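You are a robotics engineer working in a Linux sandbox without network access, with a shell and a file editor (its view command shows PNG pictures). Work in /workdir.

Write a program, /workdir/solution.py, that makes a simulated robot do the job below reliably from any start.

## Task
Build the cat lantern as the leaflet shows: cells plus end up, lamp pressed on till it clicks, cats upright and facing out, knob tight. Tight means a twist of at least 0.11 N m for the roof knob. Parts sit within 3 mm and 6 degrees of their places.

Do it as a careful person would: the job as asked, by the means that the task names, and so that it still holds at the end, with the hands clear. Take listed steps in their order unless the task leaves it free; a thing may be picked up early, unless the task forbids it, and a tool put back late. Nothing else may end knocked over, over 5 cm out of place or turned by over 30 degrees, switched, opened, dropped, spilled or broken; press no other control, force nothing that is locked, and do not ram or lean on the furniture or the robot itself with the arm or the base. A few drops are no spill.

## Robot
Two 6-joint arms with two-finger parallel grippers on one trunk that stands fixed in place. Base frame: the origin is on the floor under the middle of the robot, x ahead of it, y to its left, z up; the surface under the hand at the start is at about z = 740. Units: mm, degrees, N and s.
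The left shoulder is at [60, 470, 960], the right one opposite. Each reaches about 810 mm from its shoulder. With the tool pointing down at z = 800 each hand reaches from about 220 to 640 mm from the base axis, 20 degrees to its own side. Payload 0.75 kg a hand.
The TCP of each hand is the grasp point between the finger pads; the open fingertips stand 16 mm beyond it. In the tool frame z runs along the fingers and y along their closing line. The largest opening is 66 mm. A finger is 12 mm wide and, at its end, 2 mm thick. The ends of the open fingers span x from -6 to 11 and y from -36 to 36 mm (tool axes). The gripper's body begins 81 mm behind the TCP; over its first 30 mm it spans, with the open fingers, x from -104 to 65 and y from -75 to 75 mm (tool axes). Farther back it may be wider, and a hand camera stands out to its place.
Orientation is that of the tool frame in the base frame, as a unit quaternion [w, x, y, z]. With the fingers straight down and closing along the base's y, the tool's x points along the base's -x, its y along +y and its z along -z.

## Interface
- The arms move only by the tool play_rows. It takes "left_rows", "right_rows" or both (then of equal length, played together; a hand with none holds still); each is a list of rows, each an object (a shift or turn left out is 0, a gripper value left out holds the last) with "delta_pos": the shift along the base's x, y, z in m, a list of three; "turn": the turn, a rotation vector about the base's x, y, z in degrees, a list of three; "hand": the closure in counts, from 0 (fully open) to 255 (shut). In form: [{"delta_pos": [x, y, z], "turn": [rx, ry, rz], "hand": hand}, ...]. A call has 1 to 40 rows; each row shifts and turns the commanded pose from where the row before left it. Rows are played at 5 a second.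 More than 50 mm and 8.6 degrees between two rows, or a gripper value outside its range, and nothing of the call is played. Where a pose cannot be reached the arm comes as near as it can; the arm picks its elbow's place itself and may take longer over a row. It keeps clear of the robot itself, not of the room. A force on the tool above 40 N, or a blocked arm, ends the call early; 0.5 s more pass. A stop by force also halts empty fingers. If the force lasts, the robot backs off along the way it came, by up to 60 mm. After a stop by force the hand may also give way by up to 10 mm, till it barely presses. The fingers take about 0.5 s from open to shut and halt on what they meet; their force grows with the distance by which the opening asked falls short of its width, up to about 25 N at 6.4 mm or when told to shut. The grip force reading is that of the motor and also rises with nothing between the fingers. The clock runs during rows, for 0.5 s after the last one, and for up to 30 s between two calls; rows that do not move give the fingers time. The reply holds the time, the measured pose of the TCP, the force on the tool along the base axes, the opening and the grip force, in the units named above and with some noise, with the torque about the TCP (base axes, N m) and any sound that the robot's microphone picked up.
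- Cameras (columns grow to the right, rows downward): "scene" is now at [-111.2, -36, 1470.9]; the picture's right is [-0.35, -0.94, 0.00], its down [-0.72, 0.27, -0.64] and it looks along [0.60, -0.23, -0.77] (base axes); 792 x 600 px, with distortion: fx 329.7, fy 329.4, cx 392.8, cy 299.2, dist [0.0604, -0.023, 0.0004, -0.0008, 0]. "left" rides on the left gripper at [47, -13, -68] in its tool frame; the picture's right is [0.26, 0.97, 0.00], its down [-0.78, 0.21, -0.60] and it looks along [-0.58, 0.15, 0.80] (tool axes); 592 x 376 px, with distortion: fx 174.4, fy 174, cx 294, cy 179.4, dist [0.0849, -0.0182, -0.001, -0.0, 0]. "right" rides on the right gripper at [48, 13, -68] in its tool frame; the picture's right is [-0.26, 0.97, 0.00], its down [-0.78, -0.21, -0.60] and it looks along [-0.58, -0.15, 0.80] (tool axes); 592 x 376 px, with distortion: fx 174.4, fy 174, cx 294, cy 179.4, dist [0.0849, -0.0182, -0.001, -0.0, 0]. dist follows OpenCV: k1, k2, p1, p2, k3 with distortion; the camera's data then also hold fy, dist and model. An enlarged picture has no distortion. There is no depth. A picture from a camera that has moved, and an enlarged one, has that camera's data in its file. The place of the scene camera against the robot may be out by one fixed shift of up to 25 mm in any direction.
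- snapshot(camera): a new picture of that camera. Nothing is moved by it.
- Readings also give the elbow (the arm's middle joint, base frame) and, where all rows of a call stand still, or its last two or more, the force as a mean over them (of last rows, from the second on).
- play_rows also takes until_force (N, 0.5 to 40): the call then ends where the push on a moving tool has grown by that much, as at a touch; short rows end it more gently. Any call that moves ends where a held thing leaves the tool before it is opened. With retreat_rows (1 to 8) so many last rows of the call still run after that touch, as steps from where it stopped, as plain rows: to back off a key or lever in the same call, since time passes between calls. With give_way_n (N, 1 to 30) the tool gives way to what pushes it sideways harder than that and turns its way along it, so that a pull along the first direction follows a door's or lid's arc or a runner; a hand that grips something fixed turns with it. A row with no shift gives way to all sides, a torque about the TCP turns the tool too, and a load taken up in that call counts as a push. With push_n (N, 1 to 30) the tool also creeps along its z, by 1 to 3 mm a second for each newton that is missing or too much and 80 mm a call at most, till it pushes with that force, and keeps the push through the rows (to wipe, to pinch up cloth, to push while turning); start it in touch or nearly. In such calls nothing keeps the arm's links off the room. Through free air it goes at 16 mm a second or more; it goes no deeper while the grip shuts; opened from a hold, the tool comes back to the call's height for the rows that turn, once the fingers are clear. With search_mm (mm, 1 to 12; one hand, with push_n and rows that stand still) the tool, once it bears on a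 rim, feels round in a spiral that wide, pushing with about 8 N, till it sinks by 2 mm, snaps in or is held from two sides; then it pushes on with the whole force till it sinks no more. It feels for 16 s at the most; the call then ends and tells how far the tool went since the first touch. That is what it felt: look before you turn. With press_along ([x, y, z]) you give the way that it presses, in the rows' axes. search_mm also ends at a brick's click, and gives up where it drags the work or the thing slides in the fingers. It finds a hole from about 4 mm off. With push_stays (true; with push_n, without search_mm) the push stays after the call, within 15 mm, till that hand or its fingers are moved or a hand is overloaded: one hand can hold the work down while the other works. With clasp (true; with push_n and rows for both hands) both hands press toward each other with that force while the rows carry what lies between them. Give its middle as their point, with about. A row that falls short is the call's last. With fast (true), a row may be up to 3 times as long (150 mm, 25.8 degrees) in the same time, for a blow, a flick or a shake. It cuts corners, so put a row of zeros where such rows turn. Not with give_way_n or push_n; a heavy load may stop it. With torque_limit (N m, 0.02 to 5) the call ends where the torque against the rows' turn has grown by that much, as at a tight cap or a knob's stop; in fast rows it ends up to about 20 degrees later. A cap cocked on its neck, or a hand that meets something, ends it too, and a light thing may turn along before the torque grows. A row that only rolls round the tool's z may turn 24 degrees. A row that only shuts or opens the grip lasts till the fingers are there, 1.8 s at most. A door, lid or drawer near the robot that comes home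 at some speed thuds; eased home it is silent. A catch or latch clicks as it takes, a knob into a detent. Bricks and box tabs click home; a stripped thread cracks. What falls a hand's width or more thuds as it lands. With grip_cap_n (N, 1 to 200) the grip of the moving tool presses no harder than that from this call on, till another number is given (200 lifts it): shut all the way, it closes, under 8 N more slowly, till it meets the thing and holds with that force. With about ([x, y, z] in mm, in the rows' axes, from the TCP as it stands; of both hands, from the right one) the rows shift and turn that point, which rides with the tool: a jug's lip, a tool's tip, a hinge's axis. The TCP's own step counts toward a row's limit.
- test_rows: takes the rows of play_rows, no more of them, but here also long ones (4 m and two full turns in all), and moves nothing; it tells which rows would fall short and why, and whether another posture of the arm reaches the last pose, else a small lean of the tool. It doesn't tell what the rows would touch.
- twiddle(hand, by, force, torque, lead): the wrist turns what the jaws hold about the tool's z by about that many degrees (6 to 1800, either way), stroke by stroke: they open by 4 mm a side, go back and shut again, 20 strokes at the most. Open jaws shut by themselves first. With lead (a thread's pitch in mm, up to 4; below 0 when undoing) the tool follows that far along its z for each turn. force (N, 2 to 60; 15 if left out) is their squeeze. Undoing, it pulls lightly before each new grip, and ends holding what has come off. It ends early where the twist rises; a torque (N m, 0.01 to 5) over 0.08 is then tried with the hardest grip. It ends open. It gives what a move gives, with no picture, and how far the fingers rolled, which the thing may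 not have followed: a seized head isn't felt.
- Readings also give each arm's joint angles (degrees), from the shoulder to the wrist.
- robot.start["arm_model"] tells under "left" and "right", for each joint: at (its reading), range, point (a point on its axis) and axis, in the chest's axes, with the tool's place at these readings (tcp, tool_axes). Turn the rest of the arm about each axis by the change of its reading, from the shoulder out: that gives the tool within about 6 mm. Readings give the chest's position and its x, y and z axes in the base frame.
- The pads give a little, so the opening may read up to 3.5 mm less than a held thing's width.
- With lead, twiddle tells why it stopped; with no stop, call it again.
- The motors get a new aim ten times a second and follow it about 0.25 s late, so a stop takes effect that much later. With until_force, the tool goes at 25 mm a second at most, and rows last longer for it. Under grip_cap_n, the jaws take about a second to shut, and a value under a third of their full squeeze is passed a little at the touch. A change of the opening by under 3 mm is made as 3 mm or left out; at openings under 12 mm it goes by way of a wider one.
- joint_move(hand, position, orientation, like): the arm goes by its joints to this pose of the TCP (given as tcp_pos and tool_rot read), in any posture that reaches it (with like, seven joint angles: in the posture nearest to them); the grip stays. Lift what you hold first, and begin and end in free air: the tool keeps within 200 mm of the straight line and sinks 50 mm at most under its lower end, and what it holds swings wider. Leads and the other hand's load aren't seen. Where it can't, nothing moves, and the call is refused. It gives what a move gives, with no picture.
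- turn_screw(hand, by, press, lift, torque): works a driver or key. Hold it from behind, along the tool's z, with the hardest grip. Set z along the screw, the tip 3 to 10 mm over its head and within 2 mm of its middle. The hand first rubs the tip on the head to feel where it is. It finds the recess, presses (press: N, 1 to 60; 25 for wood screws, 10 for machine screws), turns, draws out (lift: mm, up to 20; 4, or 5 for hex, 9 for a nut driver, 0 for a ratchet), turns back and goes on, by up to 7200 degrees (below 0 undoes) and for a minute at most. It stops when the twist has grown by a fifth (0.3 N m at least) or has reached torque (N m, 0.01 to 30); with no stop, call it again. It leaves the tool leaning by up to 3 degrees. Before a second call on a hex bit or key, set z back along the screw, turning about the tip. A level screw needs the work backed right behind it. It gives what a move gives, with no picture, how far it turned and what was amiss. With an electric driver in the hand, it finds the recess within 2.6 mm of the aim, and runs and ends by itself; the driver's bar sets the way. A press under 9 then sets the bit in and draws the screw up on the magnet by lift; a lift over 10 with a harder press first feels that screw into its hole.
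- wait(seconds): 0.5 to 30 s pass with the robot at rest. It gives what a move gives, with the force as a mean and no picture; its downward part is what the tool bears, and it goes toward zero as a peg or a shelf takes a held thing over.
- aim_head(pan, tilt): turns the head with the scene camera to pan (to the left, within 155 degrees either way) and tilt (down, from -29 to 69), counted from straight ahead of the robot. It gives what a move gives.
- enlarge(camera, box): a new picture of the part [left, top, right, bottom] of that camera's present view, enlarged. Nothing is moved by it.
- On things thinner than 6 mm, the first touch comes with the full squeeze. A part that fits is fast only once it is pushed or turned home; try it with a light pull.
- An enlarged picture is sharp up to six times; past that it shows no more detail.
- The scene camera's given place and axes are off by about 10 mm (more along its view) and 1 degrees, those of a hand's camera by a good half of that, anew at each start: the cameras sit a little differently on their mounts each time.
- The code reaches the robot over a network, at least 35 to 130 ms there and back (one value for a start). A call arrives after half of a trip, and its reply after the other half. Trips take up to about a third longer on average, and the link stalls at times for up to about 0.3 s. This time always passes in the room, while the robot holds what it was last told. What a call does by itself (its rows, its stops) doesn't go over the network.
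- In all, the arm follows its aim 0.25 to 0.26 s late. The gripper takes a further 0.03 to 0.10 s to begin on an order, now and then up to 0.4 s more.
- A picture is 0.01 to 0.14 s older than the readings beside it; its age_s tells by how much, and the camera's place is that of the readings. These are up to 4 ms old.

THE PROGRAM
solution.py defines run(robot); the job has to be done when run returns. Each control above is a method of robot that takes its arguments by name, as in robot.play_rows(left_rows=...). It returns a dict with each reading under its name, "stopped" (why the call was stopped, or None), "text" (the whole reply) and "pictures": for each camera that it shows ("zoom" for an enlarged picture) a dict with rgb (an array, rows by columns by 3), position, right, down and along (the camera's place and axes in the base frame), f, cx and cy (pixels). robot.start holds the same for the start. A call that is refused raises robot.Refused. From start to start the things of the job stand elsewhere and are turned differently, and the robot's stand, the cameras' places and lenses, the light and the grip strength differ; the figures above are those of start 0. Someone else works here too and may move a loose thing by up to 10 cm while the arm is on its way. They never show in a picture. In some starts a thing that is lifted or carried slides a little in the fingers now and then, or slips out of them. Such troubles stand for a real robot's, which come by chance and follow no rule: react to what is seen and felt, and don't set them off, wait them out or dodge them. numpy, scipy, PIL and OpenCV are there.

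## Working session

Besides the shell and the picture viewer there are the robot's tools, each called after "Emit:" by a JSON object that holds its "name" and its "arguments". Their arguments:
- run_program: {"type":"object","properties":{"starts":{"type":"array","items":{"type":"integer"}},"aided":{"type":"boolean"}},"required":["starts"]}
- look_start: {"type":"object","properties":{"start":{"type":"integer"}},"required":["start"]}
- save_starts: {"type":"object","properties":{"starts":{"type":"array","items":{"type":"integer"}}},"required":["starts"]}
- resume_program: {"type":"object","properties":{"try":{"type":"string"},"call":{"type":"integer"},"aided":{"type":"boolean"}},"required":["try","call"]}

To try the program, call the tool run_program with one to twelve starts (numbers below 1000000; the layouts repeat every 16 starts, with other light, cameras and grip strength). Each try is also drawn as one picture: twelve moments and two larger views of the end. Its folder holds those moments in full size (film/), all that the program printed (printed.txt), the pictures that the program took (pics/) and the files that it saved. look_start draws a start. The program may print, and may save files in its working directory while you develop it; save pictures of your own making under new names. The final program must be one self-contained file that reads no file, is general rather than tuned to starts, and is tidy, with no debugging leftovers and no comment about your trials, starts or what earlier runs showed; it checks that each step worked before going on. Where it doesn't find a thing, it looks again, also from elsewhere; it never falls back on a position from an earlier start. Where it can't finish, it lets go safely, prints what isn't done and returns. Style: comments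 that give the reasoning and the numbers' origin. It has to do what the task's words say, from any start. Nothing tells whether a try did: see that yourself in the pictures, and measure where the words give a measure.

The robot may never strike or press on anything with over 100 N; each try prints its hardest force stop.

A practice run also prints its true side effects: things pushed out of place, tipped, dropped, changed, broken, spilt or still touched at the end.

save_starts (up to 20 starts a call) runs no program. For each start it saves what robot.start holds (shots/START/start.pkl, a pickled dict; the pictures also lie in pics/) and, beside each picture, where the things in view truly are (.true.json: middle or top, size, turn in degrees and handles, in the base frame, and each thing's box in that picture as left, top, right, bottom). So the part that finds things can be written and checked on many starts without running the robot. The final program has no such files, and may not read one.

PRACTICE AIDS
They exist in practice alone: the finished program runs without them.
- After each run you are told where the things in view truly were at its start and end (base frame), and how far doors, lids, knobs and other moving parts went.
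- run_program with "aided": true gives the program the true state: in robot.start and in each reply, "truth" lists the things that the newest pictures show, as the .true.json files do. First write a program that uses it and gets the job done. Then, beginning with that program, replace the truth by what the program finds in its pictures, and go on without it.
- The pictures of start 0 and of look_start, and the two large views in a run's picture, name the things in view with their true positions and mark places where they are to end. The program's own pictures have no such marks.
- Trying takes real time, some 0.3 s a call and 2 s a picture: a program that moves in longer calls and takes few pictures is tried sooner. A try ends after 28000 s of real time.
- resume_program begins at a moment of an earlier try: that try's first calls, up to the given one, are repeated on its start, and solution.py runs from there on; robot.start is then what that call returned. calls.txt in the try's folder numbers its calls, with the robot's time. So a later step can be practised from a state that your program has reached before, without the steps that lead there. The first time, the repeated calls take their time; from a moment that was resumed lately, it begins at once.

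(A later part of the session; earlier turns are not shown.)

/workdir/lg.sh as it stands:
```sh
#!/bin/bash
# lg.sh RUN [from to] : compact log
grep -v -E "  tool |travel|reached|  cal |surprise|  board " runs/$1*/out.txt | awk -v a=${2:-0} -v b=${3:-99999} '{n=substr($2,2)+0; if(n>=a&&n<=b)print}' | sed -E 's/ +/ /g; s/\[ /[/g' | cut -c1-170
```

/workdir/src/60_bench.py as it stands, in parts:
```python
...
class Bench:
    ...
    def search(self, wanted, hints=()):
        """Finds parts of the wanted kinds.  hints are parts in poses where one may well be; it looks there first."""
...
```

View /workdir/runs/022_start105/film.png

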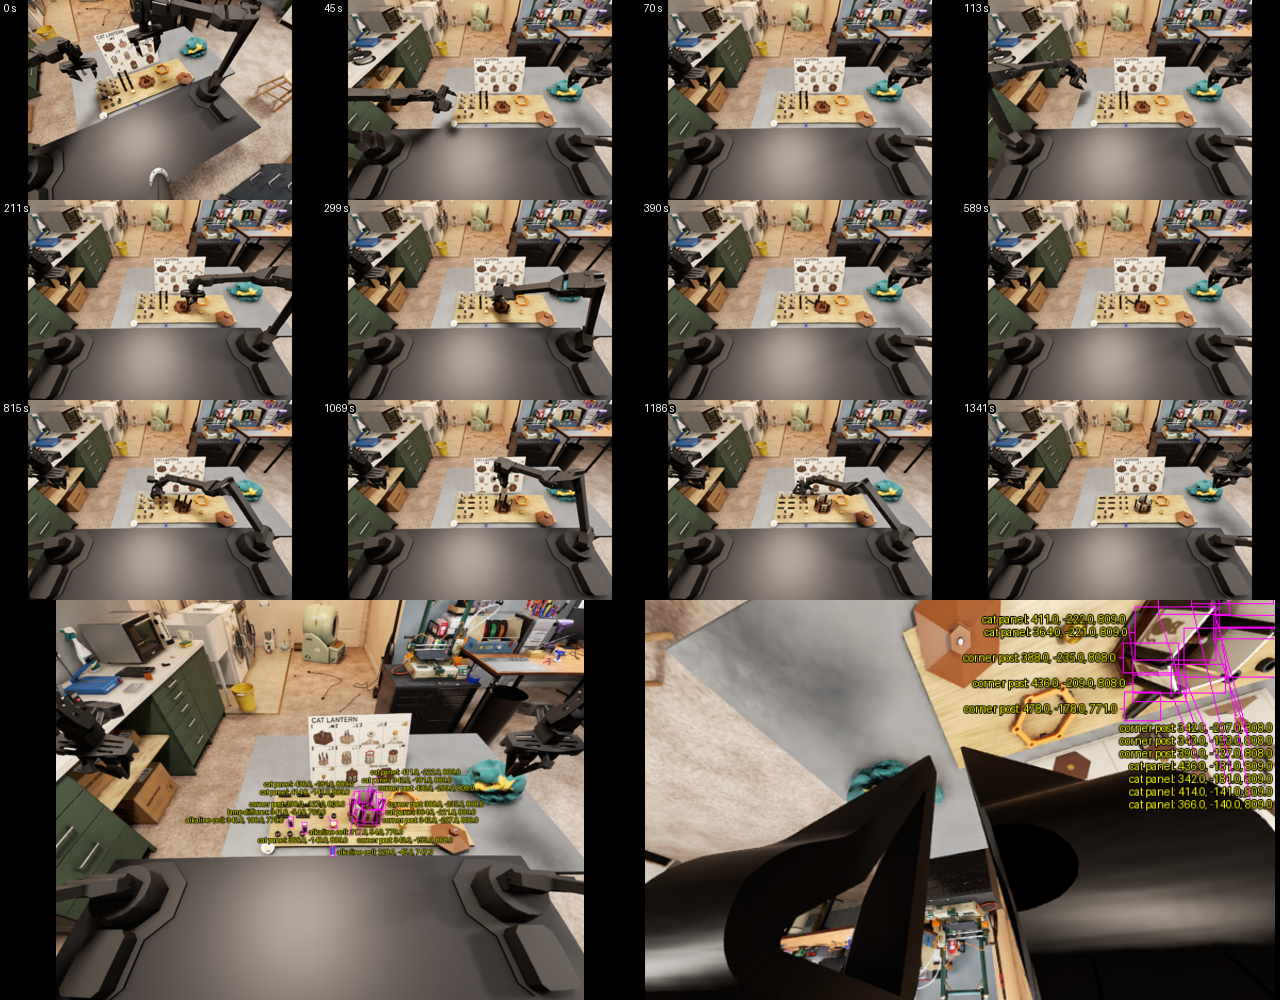

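```bash
cd /workdir && ./lg.sh 022_start105 409 470 | grep "measure\|gripped"; grep "reached" runs/022_start105/out.txt | awk '{n=substr($2,2)+0; if(n>409&&n<428)print}'; cat ov.py; ls runs/022_start105/o04[0-7]*; 
```

```text
 822.1 #414 measure panel [(0.27, 102), (0.88, 201)] [0.69 0.63] [-2.96 -1.06 -3.45 0.09 4.5 4.66]
 825.7 #418 measure panel [(0.26, 121), (0.64, 219)] [0.54 0.52] [0.52 2.62 -1.41 3.19 0.14 6.37]
 829.2 #422 measure panel [(0.26, 122), (0.62, 226)] [0.51 0.49] [0.45 1.93 0.25 2.51 -0.18 1.41]
 838.6 #427 gripped panel 2.30 [-0.66 -1.16 1.09 0.22 -0.03 1.05] [12.3 10.4 0.3]
 849.5 #432 measure panel [(0.37, 91), (0.5, 98)] [0.27 0.26 0.43] [0.26 7.59 -7.76 14.18 0.33 5.96]
 858.2 #436 measure panel [(0.39, 88), (0.29, 149)] [0.27 0.21 0.27] [0.6 1.11 -0.05 0.62 0.09 4.81]
 867.1 #440 measure panel [(0.36, 99), (0.39, 105)] [0.29 0.25 0.33] [4. 8.11 -8.32 14.73 -2.7 5.79]
 878.6 #444 measure panel [(0.24, 165), (0.24, 169)] [0.25 0.21 0.22] [0.08 1.45 0.3 0.82 -0.23 2.76]
 888.9 #448 measure panel [(0.16, 192), (0.56, 148)] [0.21 0.18 0.27] [-1.55 23.73 -3.41 25.24 1.28 2.78]
 899.0 #452 measure panel [(0.15, 213), (0.49, 146)] [0.23 0.17 0.24] [-0.61 16.17 0.2 14.43 0.82 3.97]
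 910.3 #456 measure panel [(0.12, 234), (0.5, 153)] [0.2 0.19 0.15] [0.92 3.9 0.11 2.35 0.18 6.64]
 921.2 #460 measure panel [(0.08, 235), (0.41, 165)] [0.15 0.14 0.21] [4.17 28.09 -3.23 27.28 -3.58 4.33]
 931.8 #464 measure panel [(0.45, 170), (0.35, 206)] [0.31 0.23 0.31] [0.49 -4.09 12.47 -4.99 0.17 -0.44]
 944.9 #468 measure panel [(0.31, 174), (0.73, 139)] [0.22 0.17 0.37] [-1.37 26.18 -1.03 20.69 0.84 5.66]
 834.9 #424   reached [0. 0. 0.] [-1.01 -0.7   2.41  0.15 -0.09 -0.08] [ 9.4  9.2 -2.9]
 836.2 #425   reached [ 0.5   0.35 -1.21] [ 1.04  1.26 -1.89 -0.1   0.14 -0.08] [16.  13.1 -1.1]
 837.6 #426   reached [-0.02 -0.28 -0.26] [-1.45  0.15  0.48  0.06  0.01  0.04] [10.8  9.5 -2.4]
import sys,glob,cv2,numpy as np
# ov.py run out cols scale first last [step] : sheet of overlay pictures by call number
run,out,cols,sc,a,b=sys.argv[1],sys.argv[2],int(sys.argv[3]),float(sys.argv[4]),int(sys.argv[5]),int(sys.argv[6])
d=glob.glob('/workdir/runs/'+run+'*')[0]
fs=sorted(glob.glob(d+'/o[0-9]*_*.jpg'),key=lambda f:[int(x) for x in f.split('/')[-1][1:-4].split('_')])
fs=[f for f in fs if a<=int(f.split('/')[-1][1:5])<=b]
W=int(592*sc);H=int(400*sc); S=np.zeros((H*((len(fs)+cols-1)//cols),W*cols,3),'u1')
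for k,f in enumerate(fs):
    im=cv2.imread(f); s=min(W/im.shape[1],H/im.shape[0]); im=cv2.resize(im,(int(im.shape[1]*s),int(im.shape[0]*s)),interpolation=cv2.INTER_AREA if s<1 else cv2.INTER_CUBIC)
    S[k//cols*H:k//cols*H+im.shape[0],k%cols*W:k%cols*W+im.shape[1]]=im
cv2.imwrite('/workdir/pics/'+out+'.png',S); print(len(fs))
runs/022_start105/o0414_110.jpg
runs/022_start105/o0414_111.jpg
runs/022_start105/o0418_112.jpg
runs/022_start105/o0418_113.jpg
runs/022_start105/o0422_114.jpg
runs/022_start105/o0422_115.jpg
runs/022_start105/o0432_116.jpg
runs/022_start105/o0432_117.jpg
runs/022_start105/o0436_118.jpg
runs/022_start105/o0436_119.jpg
runs/022_start105/o0440_120.jpg
runs/022_start105/o0440_121.jpg
runs/022_start105/o0444_122.jpg
runs/022_start105/o0444_123.jpg
runs/022_start105/o0448_124.jpg
runs/022_start105/o0448_125.jpg
runs/022_start105/o0452_126.jpg
runs/022_start105/o0452_127.jpg
runs/022_start105/o0456_128.jpg
runs/022_start105/o0456_129.jpg
runs/022_start105/o0460_130.jpg
runs/022_start105/o0460_131.jpg
runs/022_start105/o0464_132.jpg
runs/022_start105/o0464_133.jpg
runs/022_start105/o0468_134.jpg
runs/022_start105/o0468_135.jpg
runs/022_start105/o0472_136.jpg
runs/022_start105/o0472_137.jpg
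runs/022_start105/o0477_138.jpg
runs/022_start105/o0477_139.jpg
runs/022_start105/o0477_140.jpg
```

```bash
cd /workdir && python ov.py 022_start105 a 6 0.55 414 472
```

```text
28
```

View /workdir/pics/a.png

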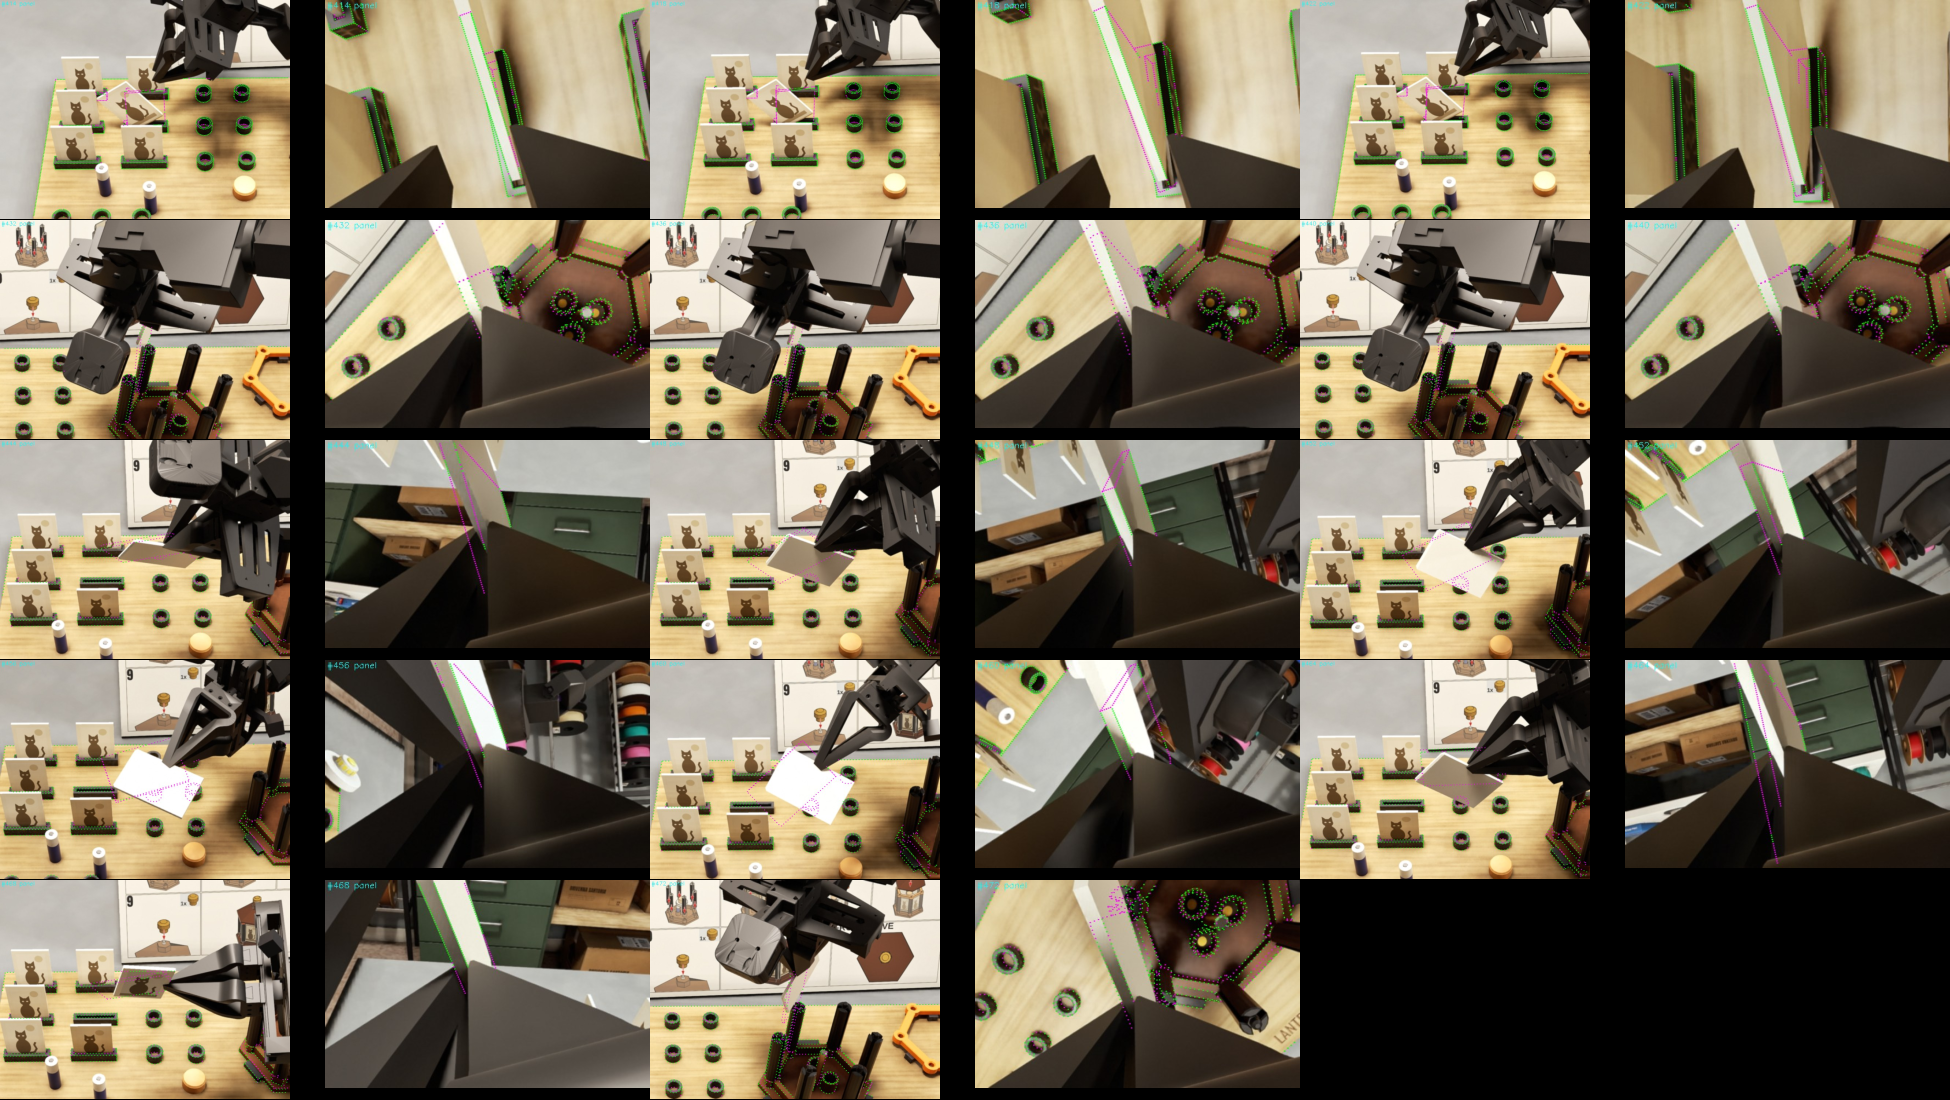

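```bash
cd /workdir && cat > dev/pv.py <<'E'
import glob,re,sys,numpy as np,collections
D=collections.defaultdict(list)
for f in sum((glob.glob(f'/workdir/runs/{r}*/out.txt') for r in sys.argv[1:]),[]):
    for l in open(f):
        m=re.search(r'#(\d+) +measure (.*?) (\[\(.*?\)\])',l)
        if m:
            v=eval(m[3]); tot=sum(a*n for a,n in v)
            D[m[2]].append((min([a for a,n in v if n>=50] or [1]),v,f.split('/')[3],m[1]))
for k,L in D.items():
    L.sort(); print(k,len(L),np.percentile([x[0] for x in L],[1,5,25,50]))
    for x in L[:8 if k in('panel','post') else 3]: print('   ',*x[1:])
E
python dev/pv.py 020
```

```text
cell 252 [0.6102 0.74   0.8175 0.855 ]
    [(0.33, 126), (0.79, 148)] 020_start67 155
    [(0.53, 96), (0.86, 231)] 020_start66 174
    [(0.6, 101), (0.93, 251)] 020_start72 166
lamp 87 [0.5662 0.75   0.82   0.84  ]
    [(0.42, 96), (0.88, 348)] 020_start75 230
    [(0.59, 116), (0.77, 379), (0.82, 504)] 020_start77 211
    [(0.71, 135), (0.89, 460)] 020_start64 213
diffuser 65 [0.6412 0.7    0.75   0.82  ]
    [(0.59, 54), (0.79, 177)] 020_start64 270
    [(0.67, 51), (0.75, 172), (0.83, 216)] 020_start64 281
    [(0.69, 51), (0.73, 173), (0.8, 237)] 020_start75 291
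post 427 [0.1626 0.27   0.48   0.56  ]
    [(0.02, 52), (0.57, 478), (0.62, 307)] 020_start75 475
    [(0.09, 58), (0.78, 427)] 020_start77 479
    [(0.11, 56), (0.76, 451)] 020_start75 381
    [(0.16, 50), (0.7, 461), (0.79, 267)] 020_start79 334
    [(0.16, 57), (0.71, 478), (0.85, 276)] 020_start79 328
    [(0.17, 83), (0.74, 464), (0.81, 285)] 020_start67 365
    [(0.2, 74), (0.67, 462), (0.72, 268)] 020_start72 498
    [(0.62, 260), (0.51, 491), (0.21, 178)] 020_start64 732
panel 587 [0.5186 0.723  0.85   0.9   ]
    [(0.4, 134), (0.91, 244)] 020_start76 533
    [(0.41, 158), (0.9, 272)] 020_start75 861
    [(0.44, 145), (0.97, 276)] 020_start77 700
    [(0.47, 134), (0.81, 233), (0.96, 225)] 020_start64 1086
    [(0.5, 133), (0.87, 245)] 020_start65 723
    [(0.51, 134), (0.78, 235), (0.94, 247)] 020_start64 1081
    [(0.52, 156), (0.93, 262)] 020_start79 636
    [(0.57, 162), (0.94, 249)] 020_start72 774
top frame 61 [0.598 0.63  0.72  0.75 ]
    [(0.82, 909), (0.58, 411)] 020_start79 769
    [(0.81, 897), (0.62, 413), (0.61, 415)] 020_start79 774
    [(0.8, 798), (0.63, 812)] 020_start77 813
roof 64 [0.6763 0.7    0.73   0.76  ]
    [(0.67, 300), (0.8, 393), (0.8, 417)] 020_start68 845
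    [(0.68, 314), (0.77, 394)] 020_start68 840
    [(0.68, 488), (0.86, 436)] 020_start77 837
knob 236 [0.6535 0.72   0.84   0.88  ]
    [(0.63, 63), (0.79, 174), (0.8, 236)] 020_start72 942
    [(0.65, 52), (0.85, 178)] 020_start76 866
    [(0.65, 66), (0.76, 174), (0.79, 235)] 020_start65 929
```

```bash
cd /workdir && grep -B3 "does not sit right" runs/020_start*/out.txt | sed -E 's/ +/ /g; s/\[ /[/g; s/runs.020_start//; s/.out.txt//' | cut -c1-170
```

```text
72-1068.1 #716 tool left 0.68 413 [-0.96 0.46 -0.83 -0.08 -0.36 -0.01]
72-1068.1 #718 measure panel [(0.75, 28), (0.89, 180)] [0.73 0.77] [-2.02 1.85 2.03 -0.94 1.26 -0.85]
72-1068.1 #718 SEATED panel [-2.25 1.9 2.03 -0.94 1.26 -0.77]
72:1068.1 #718 TROUBLE the panel does not sit right
--
74- 212.1 #86 tool left 0.73 617 [-0.23 0.01 0.01 -0.02 -0. 0.03]
74- 212.1 #88 measure cell [(0.9, 219)] [0.68 0.77] [-0.03 0.81 4.35 2.07 -0.08 2.48]
74- 212.1 #88 SEATED cell [-0.03 0.81 4.35 2.07 -0.08 2.48]
74: 212.1 #88 TROUBLE the cell does not sit right
--
76- 209.1 #95 tool left 0.72 593 [-0.52 -0.04 0.02 -0.07 0.03 0.06]
76- 209.1 #97 measure cell [(0.0, 3), (0.75, 247)] [0.66 0.67] [1.18 -0.32 4.47 -0.46 -2.24 1.1 ]
76- 209.1 #97 SEATED cell [1.18 -0.32 4.47 -0.46 -2.24 1.1 ]
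76: 209.1 #97 TROUBLE the cell does not sit right
--
76- 768.7 #517 tool left 0.65 461 [0.05 0.06 0.14 0.08 -0.14 -0.01]
76- 768.7 #519 measure panel [(0.95, 44), (0.96, 188)] [0.8 0.84] [0.22 -3.7 -0.18 0.2 -0.42 0.35]
76- 768.7 #519 SEATED panel [0.07 -3.28 -0.18 0.2 -0.42 0.1 ]
76: 768.7 #519 TROUBLE the panel does not sit right
--
79- 929.5 #673 tool right 0.56 373 [0.32 0.24 -0.53 0.02 0.09 0.34]
79- 929.5 #675 measure panel [(0.92, 12), (0.88, 51)] [0.68 0.6 ] [-0.12 -0.54 2.39 2.35 0.26 -0.92]
79- 929.5 #675 SEATED panel [-0.32 -0.22 2.39 2.34 0.28 -0.2 ]
79: 929.5 #675 TROUBLE the panel does not sit right
```

```bash
cd /workdir && ls && wc -l src/* && cat build.py
```

```text
build.py
dev
endsheet.py
keep
lg.sh
mont.py
old
ov.py
pics
rep.py
runs
shots
show_truth.py
solution.py
src
start0
   160 src/10_geometry.py
    67 src/20_shapes.py
    25 src/25_gripper.py
   276 src/30_vision.py
    64 src/35_plan_view.py
    63 src/40_arm.py
   225 src/45_hand.py
    63 src/50_room.py
    98 src/52_parts.py
   247 src/55_finding.py
   389 src/60_bench.py
   252 src/65_planning.py
   493 src/70_building.py
  2422 total
import glob,sys,re,pickle,base64,zlib
# build.py                             -> final solution.py
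# build.py dev [file.py] [RUN:CALL]... -> with the logging harness, an experiment, and states for resume_program
src='\n\n'.join(open(f).read() for f in sorted(glob.glob('/workdir/src/*.py')))
if len(sys.argv)>1:
    src=re.sub(r'(?m)^(\s*)#dbg ',r'\1',src)
    src+=open('/workdir/dev/state.py').read()+'\nSKIP=[]\n'; S={}
    for f in sys.argv[2:]:
        if ':' not in f: src+='\n'+open(f).read(); continue
        run,call=f.split(':'); d='/workdir/runs/'+run
        r=[x[2] for x in pickle.load(open(d+'/log.pkl','rb'))[:int(call)+1] if 't' in x[2]][-1]
        S[round(r['t'],1)]=pickle.load(open(d+'/states.pkl','rb'))[int(call)]
    src+='\nSTATES=pickle.loads(zlib.decompress(base64.b64decode(%r)))\n'%base64.b64encode(zlib.compress(pickle.dumps(S)))
    src+=open('/workdir/dev/harness.py').read()
else:
    src=re.sub(r'(?m)^\s*#dbg .*\n','',src)
compile(src,'solution.py','exec')
open('/workdir/solution.py','w').write(src); print(len(src.split('\n')),'lines')
```

```bash
cd /workdir && cat src/70_building*
```

```text
# ---------------------------------------------------------------- building

class Lost(Trouble):
    """A part is not where it was thought to be."""

    def __init__(self, part):
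        super().__init__(f'the {part.kind.name} is not where it was')
        self.part = part


def doubt_in_hand(part, shift, angle):
    """A held part's covariance.  Between the pads it can slide, and swing about their closing line."""
    J = transfer(pose(-PINCH) @ part.T)
    return J @ spread((shift, 0.6, shift), (0.8, angle, 2)) @ J.T


def guided(seat, bearers, height):
    """A seat, shifted and turned as far as its guides stand off their own seats at a height over it."""
    if not bearers:
        return seat
    meant = np.concatenate([around([*b.seat[:2, 3], seat[2, 3] + height], (3, 3, 0)) for b in bearers])
    found = np.concatenate([carry(b.T @ inv(b.seat), points) for b, points in zip(bearers, meant.reshape(-1, 8, 3))])
    a, b = ((points - points.mean(0)) @ [1, 1j, 0] for points in (meant, found))
    yaw = np.angle((b * a.conj()).sum()) / RAD
    return pose(found.mean(0) * [1, 1, 0]) @ at(yaw=yaw) @ pose(-meant.mean(0) * [1, 1, 0]) @ seat


def nearest_turn(part, seat):
    """The seat, turned as the part's shape allows to where the part is."""
    return min(seat @ part.kind.turns, key=lambda T: norm(T[:3, 0] - part.T[:3, 0]))


def sits(part, seat):
    """Whether a part is at its seat, within the task's 3 mm and 6 degrees."""
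    kind, seat = part.kind, nearest_turn(part, seat)
    miss = change_of(seat, part.T)
    heights = (carry(part.T, part.points) - carry(seat, part.points))[:, 2] - kind.proud / 2
    # A cell shows little of its ends, so its height is measured less well.
    return (norm(miss[:2]) < 2.5 and norm(miss[3:5]) < 5 and (abs(miss[5]) < 6 or kind.folds == 24)
            and np.abs(heights).max() < 3 + kind.proud / 2 + (kind is CELLS))


class Builder:
    """Takes the parts one by one to their seats, and checks each move by sight and touch."""

    def __init__(self, robot):
        self.bench = Bench(robot)
        self.undone = [kind.name for kind, seats in STEPS for _ in seats] + ['tightening the knob']

    def holder(self, part):
        """The arm whose fingers still hold a part.  The pads give by up to 3.5 mm, on the thin panels by 1.2."""
        return next((arm for arm in self.bench.arms
                     if part.parent is arm.tool and arm.width > max(part.width - 5, 0.8)), None)

    def check_held(self, part):
        if self.holder(part) is None:
            raise Lost(part)

    def measure_held(self, arm, part, bearers=(), focus=None):
        self.check_held(part)
        guesses = [(part.T, doubt_in_hand(part, *doubt)) for doubt in ((0.7, 0.8), (2, 4), (5, 14))]
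        if not self.bench.measure(arm, part, guesses, bearers, focus):
            raise Trouble(f'the {part.kind.name} cannot be made out in the hand')
        if norm(change_of(guesses[0][0], part.T)[3:]) > 15:
            raise Trouble(f'the {part.kind.name} has turned in the fingers')

    def take(self, arm, part, grip, width, most=200):
        """With the open hand BACK mm from a part: measures it, reaches for it and shuts the fingers.

        Returns the part's pose in the tool's frame.
        """
        cov = part.cov
        for last in (False, False, True):
            if not self.bench.measure(arm, part, [(part.T, cov), (part.T, 9 * cov)]):
                raise Lost(part)
            miss = change_of(arm.tool.T, part.place() @ grip @ at(z=-BACK))
            if norm(miss[:3]) > 20 or norm(miss[3:]) > 15:
                raise Trouble(f'the {part.kind.name} has moved')
            if last or norm(miss[:2]) < 2.5 and norm(miss[3:]) < 4:
                break
            arm.slide(part.place() @ grip @ at(z=-BACK))
        goal = part.place() @ grip
        arm.slide(goal @ at(z=-14), 8)
        ahead = np.zeros(3)
        for slack in (1.4, 1.4, 1.7, 2, 2.5, 3):
            stopped = arm.slide(goal @ pose(ahead), 8, free=False)['stopped']
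            miss = change_of(goal, arm.tool.T)
            #dbg dbg('  reached',ahead,miss,arm.force)
            if stopped or norm(miss[:3]) < slack:
                break
            # About half of a miss is chance.  The rest is made up for, but by too little to press hard.
            ahead = np.clip(ahead - miss[:3] / 2, -4, 4)
        if norm(miss[:3]) < 3:
            if part.kind is PANELS and width > 10:
                # A flat panel offers 3 mm of edge, so the tips feel for the ground; and it must not buckle.
                arm.slide(goal @ pose(ahead + Z * 2), 2, free=False, push=2)
                miss, most = change_of(goal, arm.tool.T), 8
            arm.grip(0, most)
            #dbg dbg('gripped',part.kind.name,arm.width,change_of(goal,arm.tool.T),arm.force)
            if max(width - 4, 0.8) < arm.width < width + 1.5:
                # The pads centre the part and square it to themselves.
                return inv(nudged(grip, miss * [1, 0, 1, 0, 1, 0]))
            arm.grip(opened(width))
        arm.slide(goal @ at(z=-BACK), free=False)
        raise Trouble(f'the fingers did not get hold of the {part.kind.name}')

    def come_near(self, arm, T, width):
        """Brings an arm's open hand BACK mm from a tool pose, with the other arm out of the way."""
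        self.bench.rest(self.bench.other(arm))
        arm.grip(opened(width))
        self.bench.travel(arm, arm.joints(T @ at(z=-BACK)))

    def pick(self, part, arm, grip, width):
        self.come_near(arm, part.T @ grip, width)
        part.cov = doubt_at(part, (2, 2, 0.7), (1.5, 1.5, 3))
        held = self.take(arm, part, grip, width)
        rise = headroom(part.kind, part.T, self.bench.room([part]))
        part.parent, part.T, part.width, part.astray = arm.tool, held, width, True
        arm.slide(shifted(arm.tool.T, Z * rise), 7)
        self.check_held(part)

    def let_go(self, arm, part):
        arm.grip(opened(part.width))
        part.attach(None)
        arm.slide(arm.tool.T @ at(z=-BACK), 8, free=False)

    def hand_over(self, giver, part, meeting, grip, width):
        bench, taker = self.bench, self.bench.other(giver)
        bench.travel(giver, giver.joints(meeting))
        self.measure_held(giver, part)
        taker.grip(opened(width))
        bench.travel(taker, taker.joints(part.place() @ grip @ at(z=-BACK)))
        part.cov = doubt_at(part, 1.5, 0.7)
        held = self.take(taker, part, grip, width)
        giver.grip(opened(part.width))
        part.parent, part.T, part.width = taker.tool, held, width
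        giver.slide(giver.tool.T @ at(z=-BACK - 20), 10)
        self.measure_held(taker, part)

    def set_down(self, arm, part, spot):
        """Stands a held part on the board, pressing lightly so that it surely bears there."""
        self.bench.travel(arm, arm.joints(shifted(spot, Z * 25) @ inv(part.T)))
        self.measure_held(arm, part)
        arm.slide(shifted(spot, Z * 5) @ inv(part.T), 6)
        arm.slide(shifted(spot, -Z) @ inv(part.T), 2, free=False, push=1)
        #dbg dbg('SET DOWN',part.kind.name,change_of(spot,part.place()),arm.force)
        self.let_go(arm, part)
        part.T = at(*part.T[:2, 3], 0, bearing(part.T[:3, 0]))

    def read_cat(self, arm, panel):
        """Shows a held panel's faces to the scene camera, and turns its frame to match the cat."""
        bench = self.bench
        point = np.array([-100, bench.deck.T[1, 3] + 120 * arm.sign, 200])
        toward = unit(bench.eye.T[:3, 3] - point)
        turns = pointing(*np.mgrid[0:360:20, 0:121:15, 0:360:20].reshape(3, -1))
        joints = arm.joints(pose(point - turns @ carry(panel.T, PANEL.middle), turns))
        # The hand has to stay beside the panel or behind it.
        costs = strain(arm, joints) + np.where(turns[..., 2] @ toward > -0.4, 0, np.inf)
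        for face in (panel.T[:3, 0], -panel.T[:3, 0]):
            k = np.argmin(costs + (angle_between(turns @ face, toward) / 20) ** 2)
            bench.travel(arm, joints[k])
            self.measure_held(arm, panel)
            view, others = bench.look(None, carry(panel.place(), panel.points)), [t for t in bench.solids() if t is not panel]
            likeness = [cat_likeness(view, Part(PANELS, panel.place() @ flip), others) for flip in FLIPS]
            #dbg dbg('CAT',np.array(likeness)); keep(view,[panel],others,'cat')
            if max(likeness) > 0.55:
                panel.T, panel.unread = panel.T @ FLIPS[np.argmax(likeness)], False
                return
        raise Trouble('the cat on a panel cannot be made out')

    def guides(self, kind, seat):
        """The seated parts that guide a part to this seat."""
        found = [p for p in self.bench.parts if p.kind is kind.bearer and norm((p.seat - seat)[:2, 3]) < kind.shape.radius]
        for part in found:
            part.cov = spread(0.3, (0.8, 0.8, 1)) if part.kind is POSTS else spread((1, 1, 0.5), (0.5, 0.5, 1))
        return found

    def lower(self, arm, part, seat, drop):
        """Brings a held part over its seat and lets it down, feeling and looking whether it goes in."""
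        bench, kind, ahead, touches = self.bench, part.kind, np.zeros(3), 0

        def aim(height):
            """The pictures may be off by a millimetre; so after two vain touches the aim goes round at that distance."""
            aside = heading(137 * touches) * (touches > 1 and kind is not KNOBS)
            return shifted(guided(seat, self.guides(kind, seat), height), Z * height + aside)

        def reached():
            return (part.place() - seat)[2, 3]

        def sink(height, pace, push=0):
            """Goes toward a height over the seat; returns the height that the part has reached."""
            free = min(height, reached()) > kind.entry + 2
            arm.slide(shifted(aim(height), ahead * (height < kind.entry + 2)) @ inv(part.T), pace, free, push)
            self.check_held(part)
            #dbg dbg('  down',height,push,(part.place()-aim(height))[:3,3],arm.force)
            return reached()

        def in_line(slack):
            """Looks at the part's lower end, and tells whether it is within slack mm of its way down."""
            lowest = carry(part.place(), part.points[part.points[:, 2] < 8])
            self.measure_held(arm, part, self.guides(kind, seat), np.r_[lowest, around(carry(seat, Z * kind.entry), 16)])
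            miss = change_of(aim(reached()), part.place())
            #dbg dbg('  line',miss,reached())
            return norm(miss[:2]) < slack and norm(miss[3:]) < 4

        def goes_in():
            """Each move strays by half a millimetre, so a few light pushes also feel round for the way in."""
            if sink(kind.caught + 0.5, 2) < kind.caught:
                return True
            ahead[:2] = np.clip(ahead[:2] + (aim(kind.caught) - part.place())[:2, 3] / 2, -2, 2)
            return any(sink(kind.caught + 1.5 - push, 2, push) < kind.caught for push in (2, 3, 4))

        rise = max(headroom(kind, seat, bench.room()), kind.entry + 8) + 6
        bench.travel(arm, arm.joints(aim(rise) @ inv(part.T)))
        self.measure_held(arm, part, self.guides(kind, seat))
        for _ in range(7):
            # The thread takes the knob at a touch, and it would then lift the roof; so it is only shifted.
            hooked = touches * (kind is KNOBS)
            sink(kind.caught if hooked else kind.entry + 5, 6)
            if hooked or in_line(2.5):
                if goes_in() and in_line(1.8 + hooked / 3 if kind is KNOBS else 3) and reached() < kind.caught + 1.5:
                    break
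                #dbg dbg('BLOCKED',kind.name)
                touches += 1
                bench.follow_board()
        else:
            sink(rise, 6)
            raise Trouble(f'the {kind.name} does not go into its seat')
        bottom = kind.proud + drop
        for height in np.linspace(kind.caught, bottom, int((kind.caught - bottom) / 18) + 2)[1:]:
            if sink(height, 4) > height + 6:
                return
        for push in () if drop else (2, 5):
            if sink(bottom - 1, 2, push) < bottom + 1:
                return

    def check_seated(self, arm, part, seat, height):
        """Measures a part that was let go: first as if it sat right, this high over its seat, then as if it did not."""
        self.bench.follow_board()
        guide = guided(seat, self.guides(part.kind, seat), 0)
        guesses = [(shifted(guide, Z * (height + rise - 1)), spread((shift, shift, rise), angle))
                   for shift, rise, angle in ((0.6, 1, 1), (2, 8, 5))]
        if not self.bench.measure(arm, part, guesses):
            raise Lost(part)
        #dbg dbg('SEATED',part.kind.name,change_of(seat,part.T))
        if not sits(part, seat):
            raise Trouble(f'the {part.kind.name} does not sit right')

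    def bring(self, part, ways):
        """Takes a held part to its seat, or to a spot on the way; by the other hand where that is better."""
        bench, kind = self.bench, part.kind
        for more in (1, 0, 0, 0):
            self.check_held(part)
            arm, grip = self.holder(part), inv(part.T)
            bench.rest(bench.other(arm))
            if part.unread and part.width < 10:
                return self.read_cat(arm, part)
            direct, (_, k, d) = best_of(place_efforts(arm, bench.room(), kind, ways.seat, grip[None], part.width))
            relayed, stop = best_of(ways.relay(arm, grip[None], part.width))
            passing = ways.meeting(arm, grip, part.width, more) if min(direct, relayed) > PASSING else (np.inf,)
            #dbg dbg('bring',arm.side,direct,kind.drops[d],relayed,passing[0])
            if passing[0] < min(direct, relayed):
                self.hand_over(arm, part, *passing[1:])
            elif relayed < direct:
                return self.set_down(arm, part, ways.spots[stop[0]] @ kind.turns[stop[2]])
            elif np.isfinite(direct):
                seat = ways.seat @ kind.turns[k]
                self.lower(arm, part, seat, kind.drops[d])
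                if kind is KNOBS:
                    # It hangs loosely on the stud's end till the thread has taken it.
                    self.turn_knob(arm, part.place()[:3, 3], -1)
                self.let_go(arm, part)
                return self.check_seated(arm, part, seat, kind.proud)
            else:
                break
        raise Trouble(f'no hand can bring the {kind.name} to its place')

    def clicked(self):
        return any(word in sound for arm in self.bench.arms for sound in arm.sounds for word in ('snap', 'click'))

    def snap_lamp(self, lamp, seat):
        """Presses ever harder on the lamp's disc, with a fingertip on each side of its boss, till it clicks."""
        bench = self.bench
        # The disc is 8 mm thick, and the tips stand 16 mm beyond the TCP.
        turns = np.array([pointing(azimuth, tilt, roll - azimuth) for tilt in (0, 2, 4, 7, 11)
                          for azimuth in range(0, 360, 30 if tilt else 360) for roll in range(0, 360, 15)])
        poses = pose(carry(lamp.T, Z * 8) - turns @ [PINCH[0], 0, 16], turns)
        costs = np.array([effort(arm, bench.room([lamp]), poses, 16, [(0, 0, True), (0, BACK, True)]) for arm in bench.arms])
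        cost, (a, k) = best_of(costs + angle_between(turns[..., 2], -Z) / 2)
        if np.isinf(cost):
            raise Trouble('no hand reaches the lamp from above')
        arm, before = bench.arms[a], lamp.T
        #dbg dbg('UPON',arm.side,cost,angle_between(poses[k,:3,2],-Z))
        self.come_near(arm, poses[k], 16)
        if not bench.measure(arm, lamp, [(lamp.T, spread((0.7, 0.7, 1.5), 1))]):
            raise Lost(lamp)
        touch = shifted(poses[k], (lamp.T - before)[:3, 3])
        arm.slide(touch @ at(z=-14), 8)
        arm.slide(touch, 4, free=False)
        # Push fits take up to 45 N.
        for force in range(16, 49, 4):
            stopped = arm.follow([arm.joints(touch @ at(z=1))] * 4, False, force)['stopped']
            #dbg dbg('  press',force,change_of(touch,arm.tool.T)[:3],arm.force,arm.sounds)
            if stopped or self.clicked():
                break
        arm.slide(touch @ at(z=-BACK), 8, free=False)
        self.check_seated(arm, lamp, seat, 0)
        if not self.clicked() and (force < 36 or (lamp.T - seat)[2, 3] > LAMPS.proud / 2):
            raise Trouble('the lamp does not click home')

    def turn_knob(self, arm, axis, way):
        """Turns the held knob by one stroke, pushing lightly; returns whether it has met the roof."""
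        path = stroke(arm, axis, arm.tool.T, way)
        stopped = len(path) and arm.follow(path, False, 3, torque_limit=0.1 if way < 0 else 0.5)['stopped']
        #dbg dbg('STROKE',arm.side,len(path)*8,axis,arm.q,arm.twist,arm.force,str(stopped)[:20])
        return bool(stopped) or arm.twist > 0.1

    def wring_knob(self, arm, axis):
        """Turns the held knob on by single degrees, pressing the roof into the frame; returns whether it is tight."""
        twists = []
        for q in arm.joints(screwed(arm.tool.T, axis, -np.arange(25))):
            arm.send([arm.command_for(q, push=5)])
            twists.append(arm.twist)
            #dbg dbg('  twist',arm.twist,arm.tool.T[:3,3],arm.force)
            # The wrist's friction adds about 0.06 N m to a reading and its noise 0.03, so a mean of
            # 0.22 over three readings is safely over the 0.11 that is asked.
            if sum(twists[-3:]) > 3 * 0.22:
                # The twist has taken the roof to the end of its play.  Unpressed, it follows back to the middle.
                arm.follow(arm.joints(screwed(arm.tool.T, axis, np.arange(1, 4))), False)
                return True
        return False

    def tighten_knob(self, knob):
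        """Screws the knob down, stroke by stroke: some six turns.  The last degrees get a grip of their own."""
        bench, way, down, knob.width = self.bench, -1, False, KNOBS.widths[0]
        for _ in range(45):
            knob.T, knob.cov = at(*knob.T[:3, 3]), spread((0.7, 0.7, 1), 1)
            try:
                arm, grip = best_stroke(bench, knob, way, down)
                self.come_near(arm, knob.T @ grip, knob.width)
                # At 12 N the pads slip on the knob at under 0.2 N m, which spares the thread.
                held = self.take(arm, knob, grip, knob.width, 200 if down or way > 0 else 12)
                axis, height = (arm.tool.T @ held)[:3, 3], (knob.T - knob.seat)[2, 3]
                #dbg dbg('KNOB',height,angle_between(knob.T[:3,2],Z),'lean',angle_between(arm.tool.T[:3,2],-Z),down)
                tight = down and self.wring_knob(arm, axis)
                down = not down and (self.turn_knob(arm, axis, way) or height < 0.7) and way < 0
                self.let_go(arm, knob)
                # If it is tight but high, it or the roof is askew, and it is backed off by a stroke.
                way = 1 if tight else -1
                if tight:
                    self.check_seated(arm, knob, knob.seat, 0)
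                    if (knob.T - knob.seat)[2, 3] < 2:
                        return
            except Trouble:
                #dbg dbg('TROUBLE knob',traceback.format_exc()[-120:])
                self.shun()
        raise Trouble('the knob does not get tight')

    def shun(self):
        """Has the arms keep away from the postures in which they last worked."""
        for arm in self.bench.arms:
            if arm.goal is not None and norm(arm.goal - self.bench.rest_joints(arm)) > 0:
                arm.shunned.append(arm.goal)

    def get_clear(self, arm):
        """Lifts a hand, and what it holds, straight out from among the things."""
        load = [carry(part.place(), part.points) for part in self.bench.parts if part.parent is arm.tool]
        points = np.concatenate([carry(arm.tool.T, hand_points(arm.side, arm.width)[0]), *load])
        rise = (self.bench.room().height(points, 4) - points[:, 2]).max() + 6
        if rise > 0:
            arm.slide(shifted(arm.tool.T, Z * rise), 6, free=False)

    def note_fall(self, part):
        """Takes a part that has slipped to lie straight below; returns whether that is back in its holder."""
        points = carry(part.place(), part.points)
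        fall = max((points[:, 2] - self.bench.room().height(points)).min(), 0)
        part.parent, part.T = None, shifted(part.place(), -Z * fall)
        at_home = part.home is not None and norm((part.T - part.home)[:2, 3]) < 15
        part.T = part.home if at_home else part.T
        return at_home

    def seek(self, lost, seat):
        """Finds a part anew: where it was, in its seat, tipped in its holder, or anywhere else."""
        bench, kind = self.bench, lost.kind
        bench.parts.remove(lost)
        hints = [lost, Part(kind, shifted(seat, Z * kind.proud))]
        if kind is PANELS:
            # A panel that tips in its rack leans by about 40 degrees over an end of the slot.
            hints += [Part(kind, pose(carry(lost.home, PANEL.middle) + [0, 16.5 * side, 5.5], turn(X * -40 * side))
                           @ pose(-PANEL.middle)) for side in (1, -1)]
        try:
            part, = bench.search([kind], hints)
        except Trouble:
            part, = bench.search([kind], hints)
        part.home, part.astray, part.unread = lost.home, True, kind is PANELS

    def recover(self, trouble, seat):
        """Readies another try, in other postures.  What has slipped or been moved is sought anew."""
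        #dbg dbg('TROUBLE',trouble)
        self.shun()
        lost = trouble.part if isinstance(trouble, Lost) and not self.holder(trouble.part) else None
        for arm in self.bench.arms:
            for part in self.bench.parts:
                if part.parent is arm.tool and not self.holder(part):
                    # The fingers may have shut again on a thin end of it.
                    arm.grip(opened(part.width))
                    lost = None if self.note_fall(part) else part
        for arm in self.bench.arms:
            self.get_clear(arm)
        if lost:
            self.seek(lost, seat)

    def advance(self, ordered):
        """Takes a part a stage nearer to the first of these seats; returns whether it is there and fast."""
        bench, kind, seat = self.bench, ordered[0].kind, ordered[0].seat
        astray = [p for p in bench.parts if p.kind is kind and p.astray]
        for part in astray:
            if part.parent is None and sits(part, seat):
                if kind is LAMPS and not self.clicked():
                    self.snap_lamp(part, seat)
                part.seat, part.astray = nearest_turn(part, seat), False
                return True
        ways = Ways(bench, kind, seat, bench.room(astray), parking(bench, kind) if kind.stands else [])
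        part = next((p for p in astray if p.parent), None)
        if part is None:
            part, *how = choose(bench, [ways] + ordered[1:])
            #dbg dbg('CHOSE',kind.name,part.middle(),how[0].side,'tilt',angle_between(how[1][:3,2],-Z),carry(how[1],PINCH))
            self.pick(part, *how)
        self.bring(part, ways)
        return False

    def fill(self, ordered):
        """Puts a part in the first of these seats, in as many stages and tries as that takes, up to 16."""
        reason = Trouble(f'a {ordered[0].kind.name} does not get to its seat')
        #dbg mark(self.bench)
        for _ in range(16):
            try:
                if self.advance(ordered):
                    return
            except Trouble as trouble:
                reason = trouble
                self.recover(trouble, ordered[0].seat)
        raise reason

    def survey(self):
        bench = self.bench
        bench.find_board()
        for arm in bench.arms:
            bench.calibrate(arm)
            bench.rest(arm)
        bench.search([CELLS, CELLS, CELLS, LAMPS, DIFFUSERS, ROOFS, KNOBS])

    def build(self):
        bench = self.bench
        self.survey()
        for kind, seats in STEPS:
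            #dbg seats=[s for s in seats if kind not in SKIP and not any(p.seat is not None and p.kind is kind and norm((p.seat-s)[:3,3])<1 for p in bench.parts)]
            #dbg if not seats: continue
            ordered = in_order(bench, kind, seats)
            while ordered:
                self.fill(ordered)
                ordered.pop(0)
                self.undone.remove(kind.name)
                for arm in bench.arms:
                    arm.shunned.clear()
        self.tighten_knob(next(part for part in bench.parts if part.kind is KNOBS))

    def withdraw(self):
        """Sets down what is still held, on a free spot if that can be reached, and clears the hands."""
        bench = self.bench
        for arm in bench.arms:
            for part in [p for p in bench.parts if self.holder(p) is arm]:
                spots = np.array([spot @ at(yaw=yaw) for spot in parking(bench, part.kind) for yaw in range(0, 360, 15)]).reshape(-1, 4, 4)
                cost, k = best_of(effort(arm, bench.room(), spots @ inv(part.T), part.width, letting_down(25, 0)))
                with suppress(Trouble):
                    if np.isfinite(cost):
                        self.set_down(arm, part, spots[k])
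                if part.parent:
                    self.let_go(arm, part)
        for arm in bench.arms:
            with suppress(Trouble):
                bench.rest(arm)


def run(robot):
    builder = Builder(robot)
    try:
        builder.build()
        print('The lantern is built.')
    except (Trouble, robot.Refused) as trouble:
        #dbg dbg('GAVE UP',trouble)
        print(f'Stopped: {trouble}.  Not done:', ', '.join(builder.undone))
    builder.withdraw()
```

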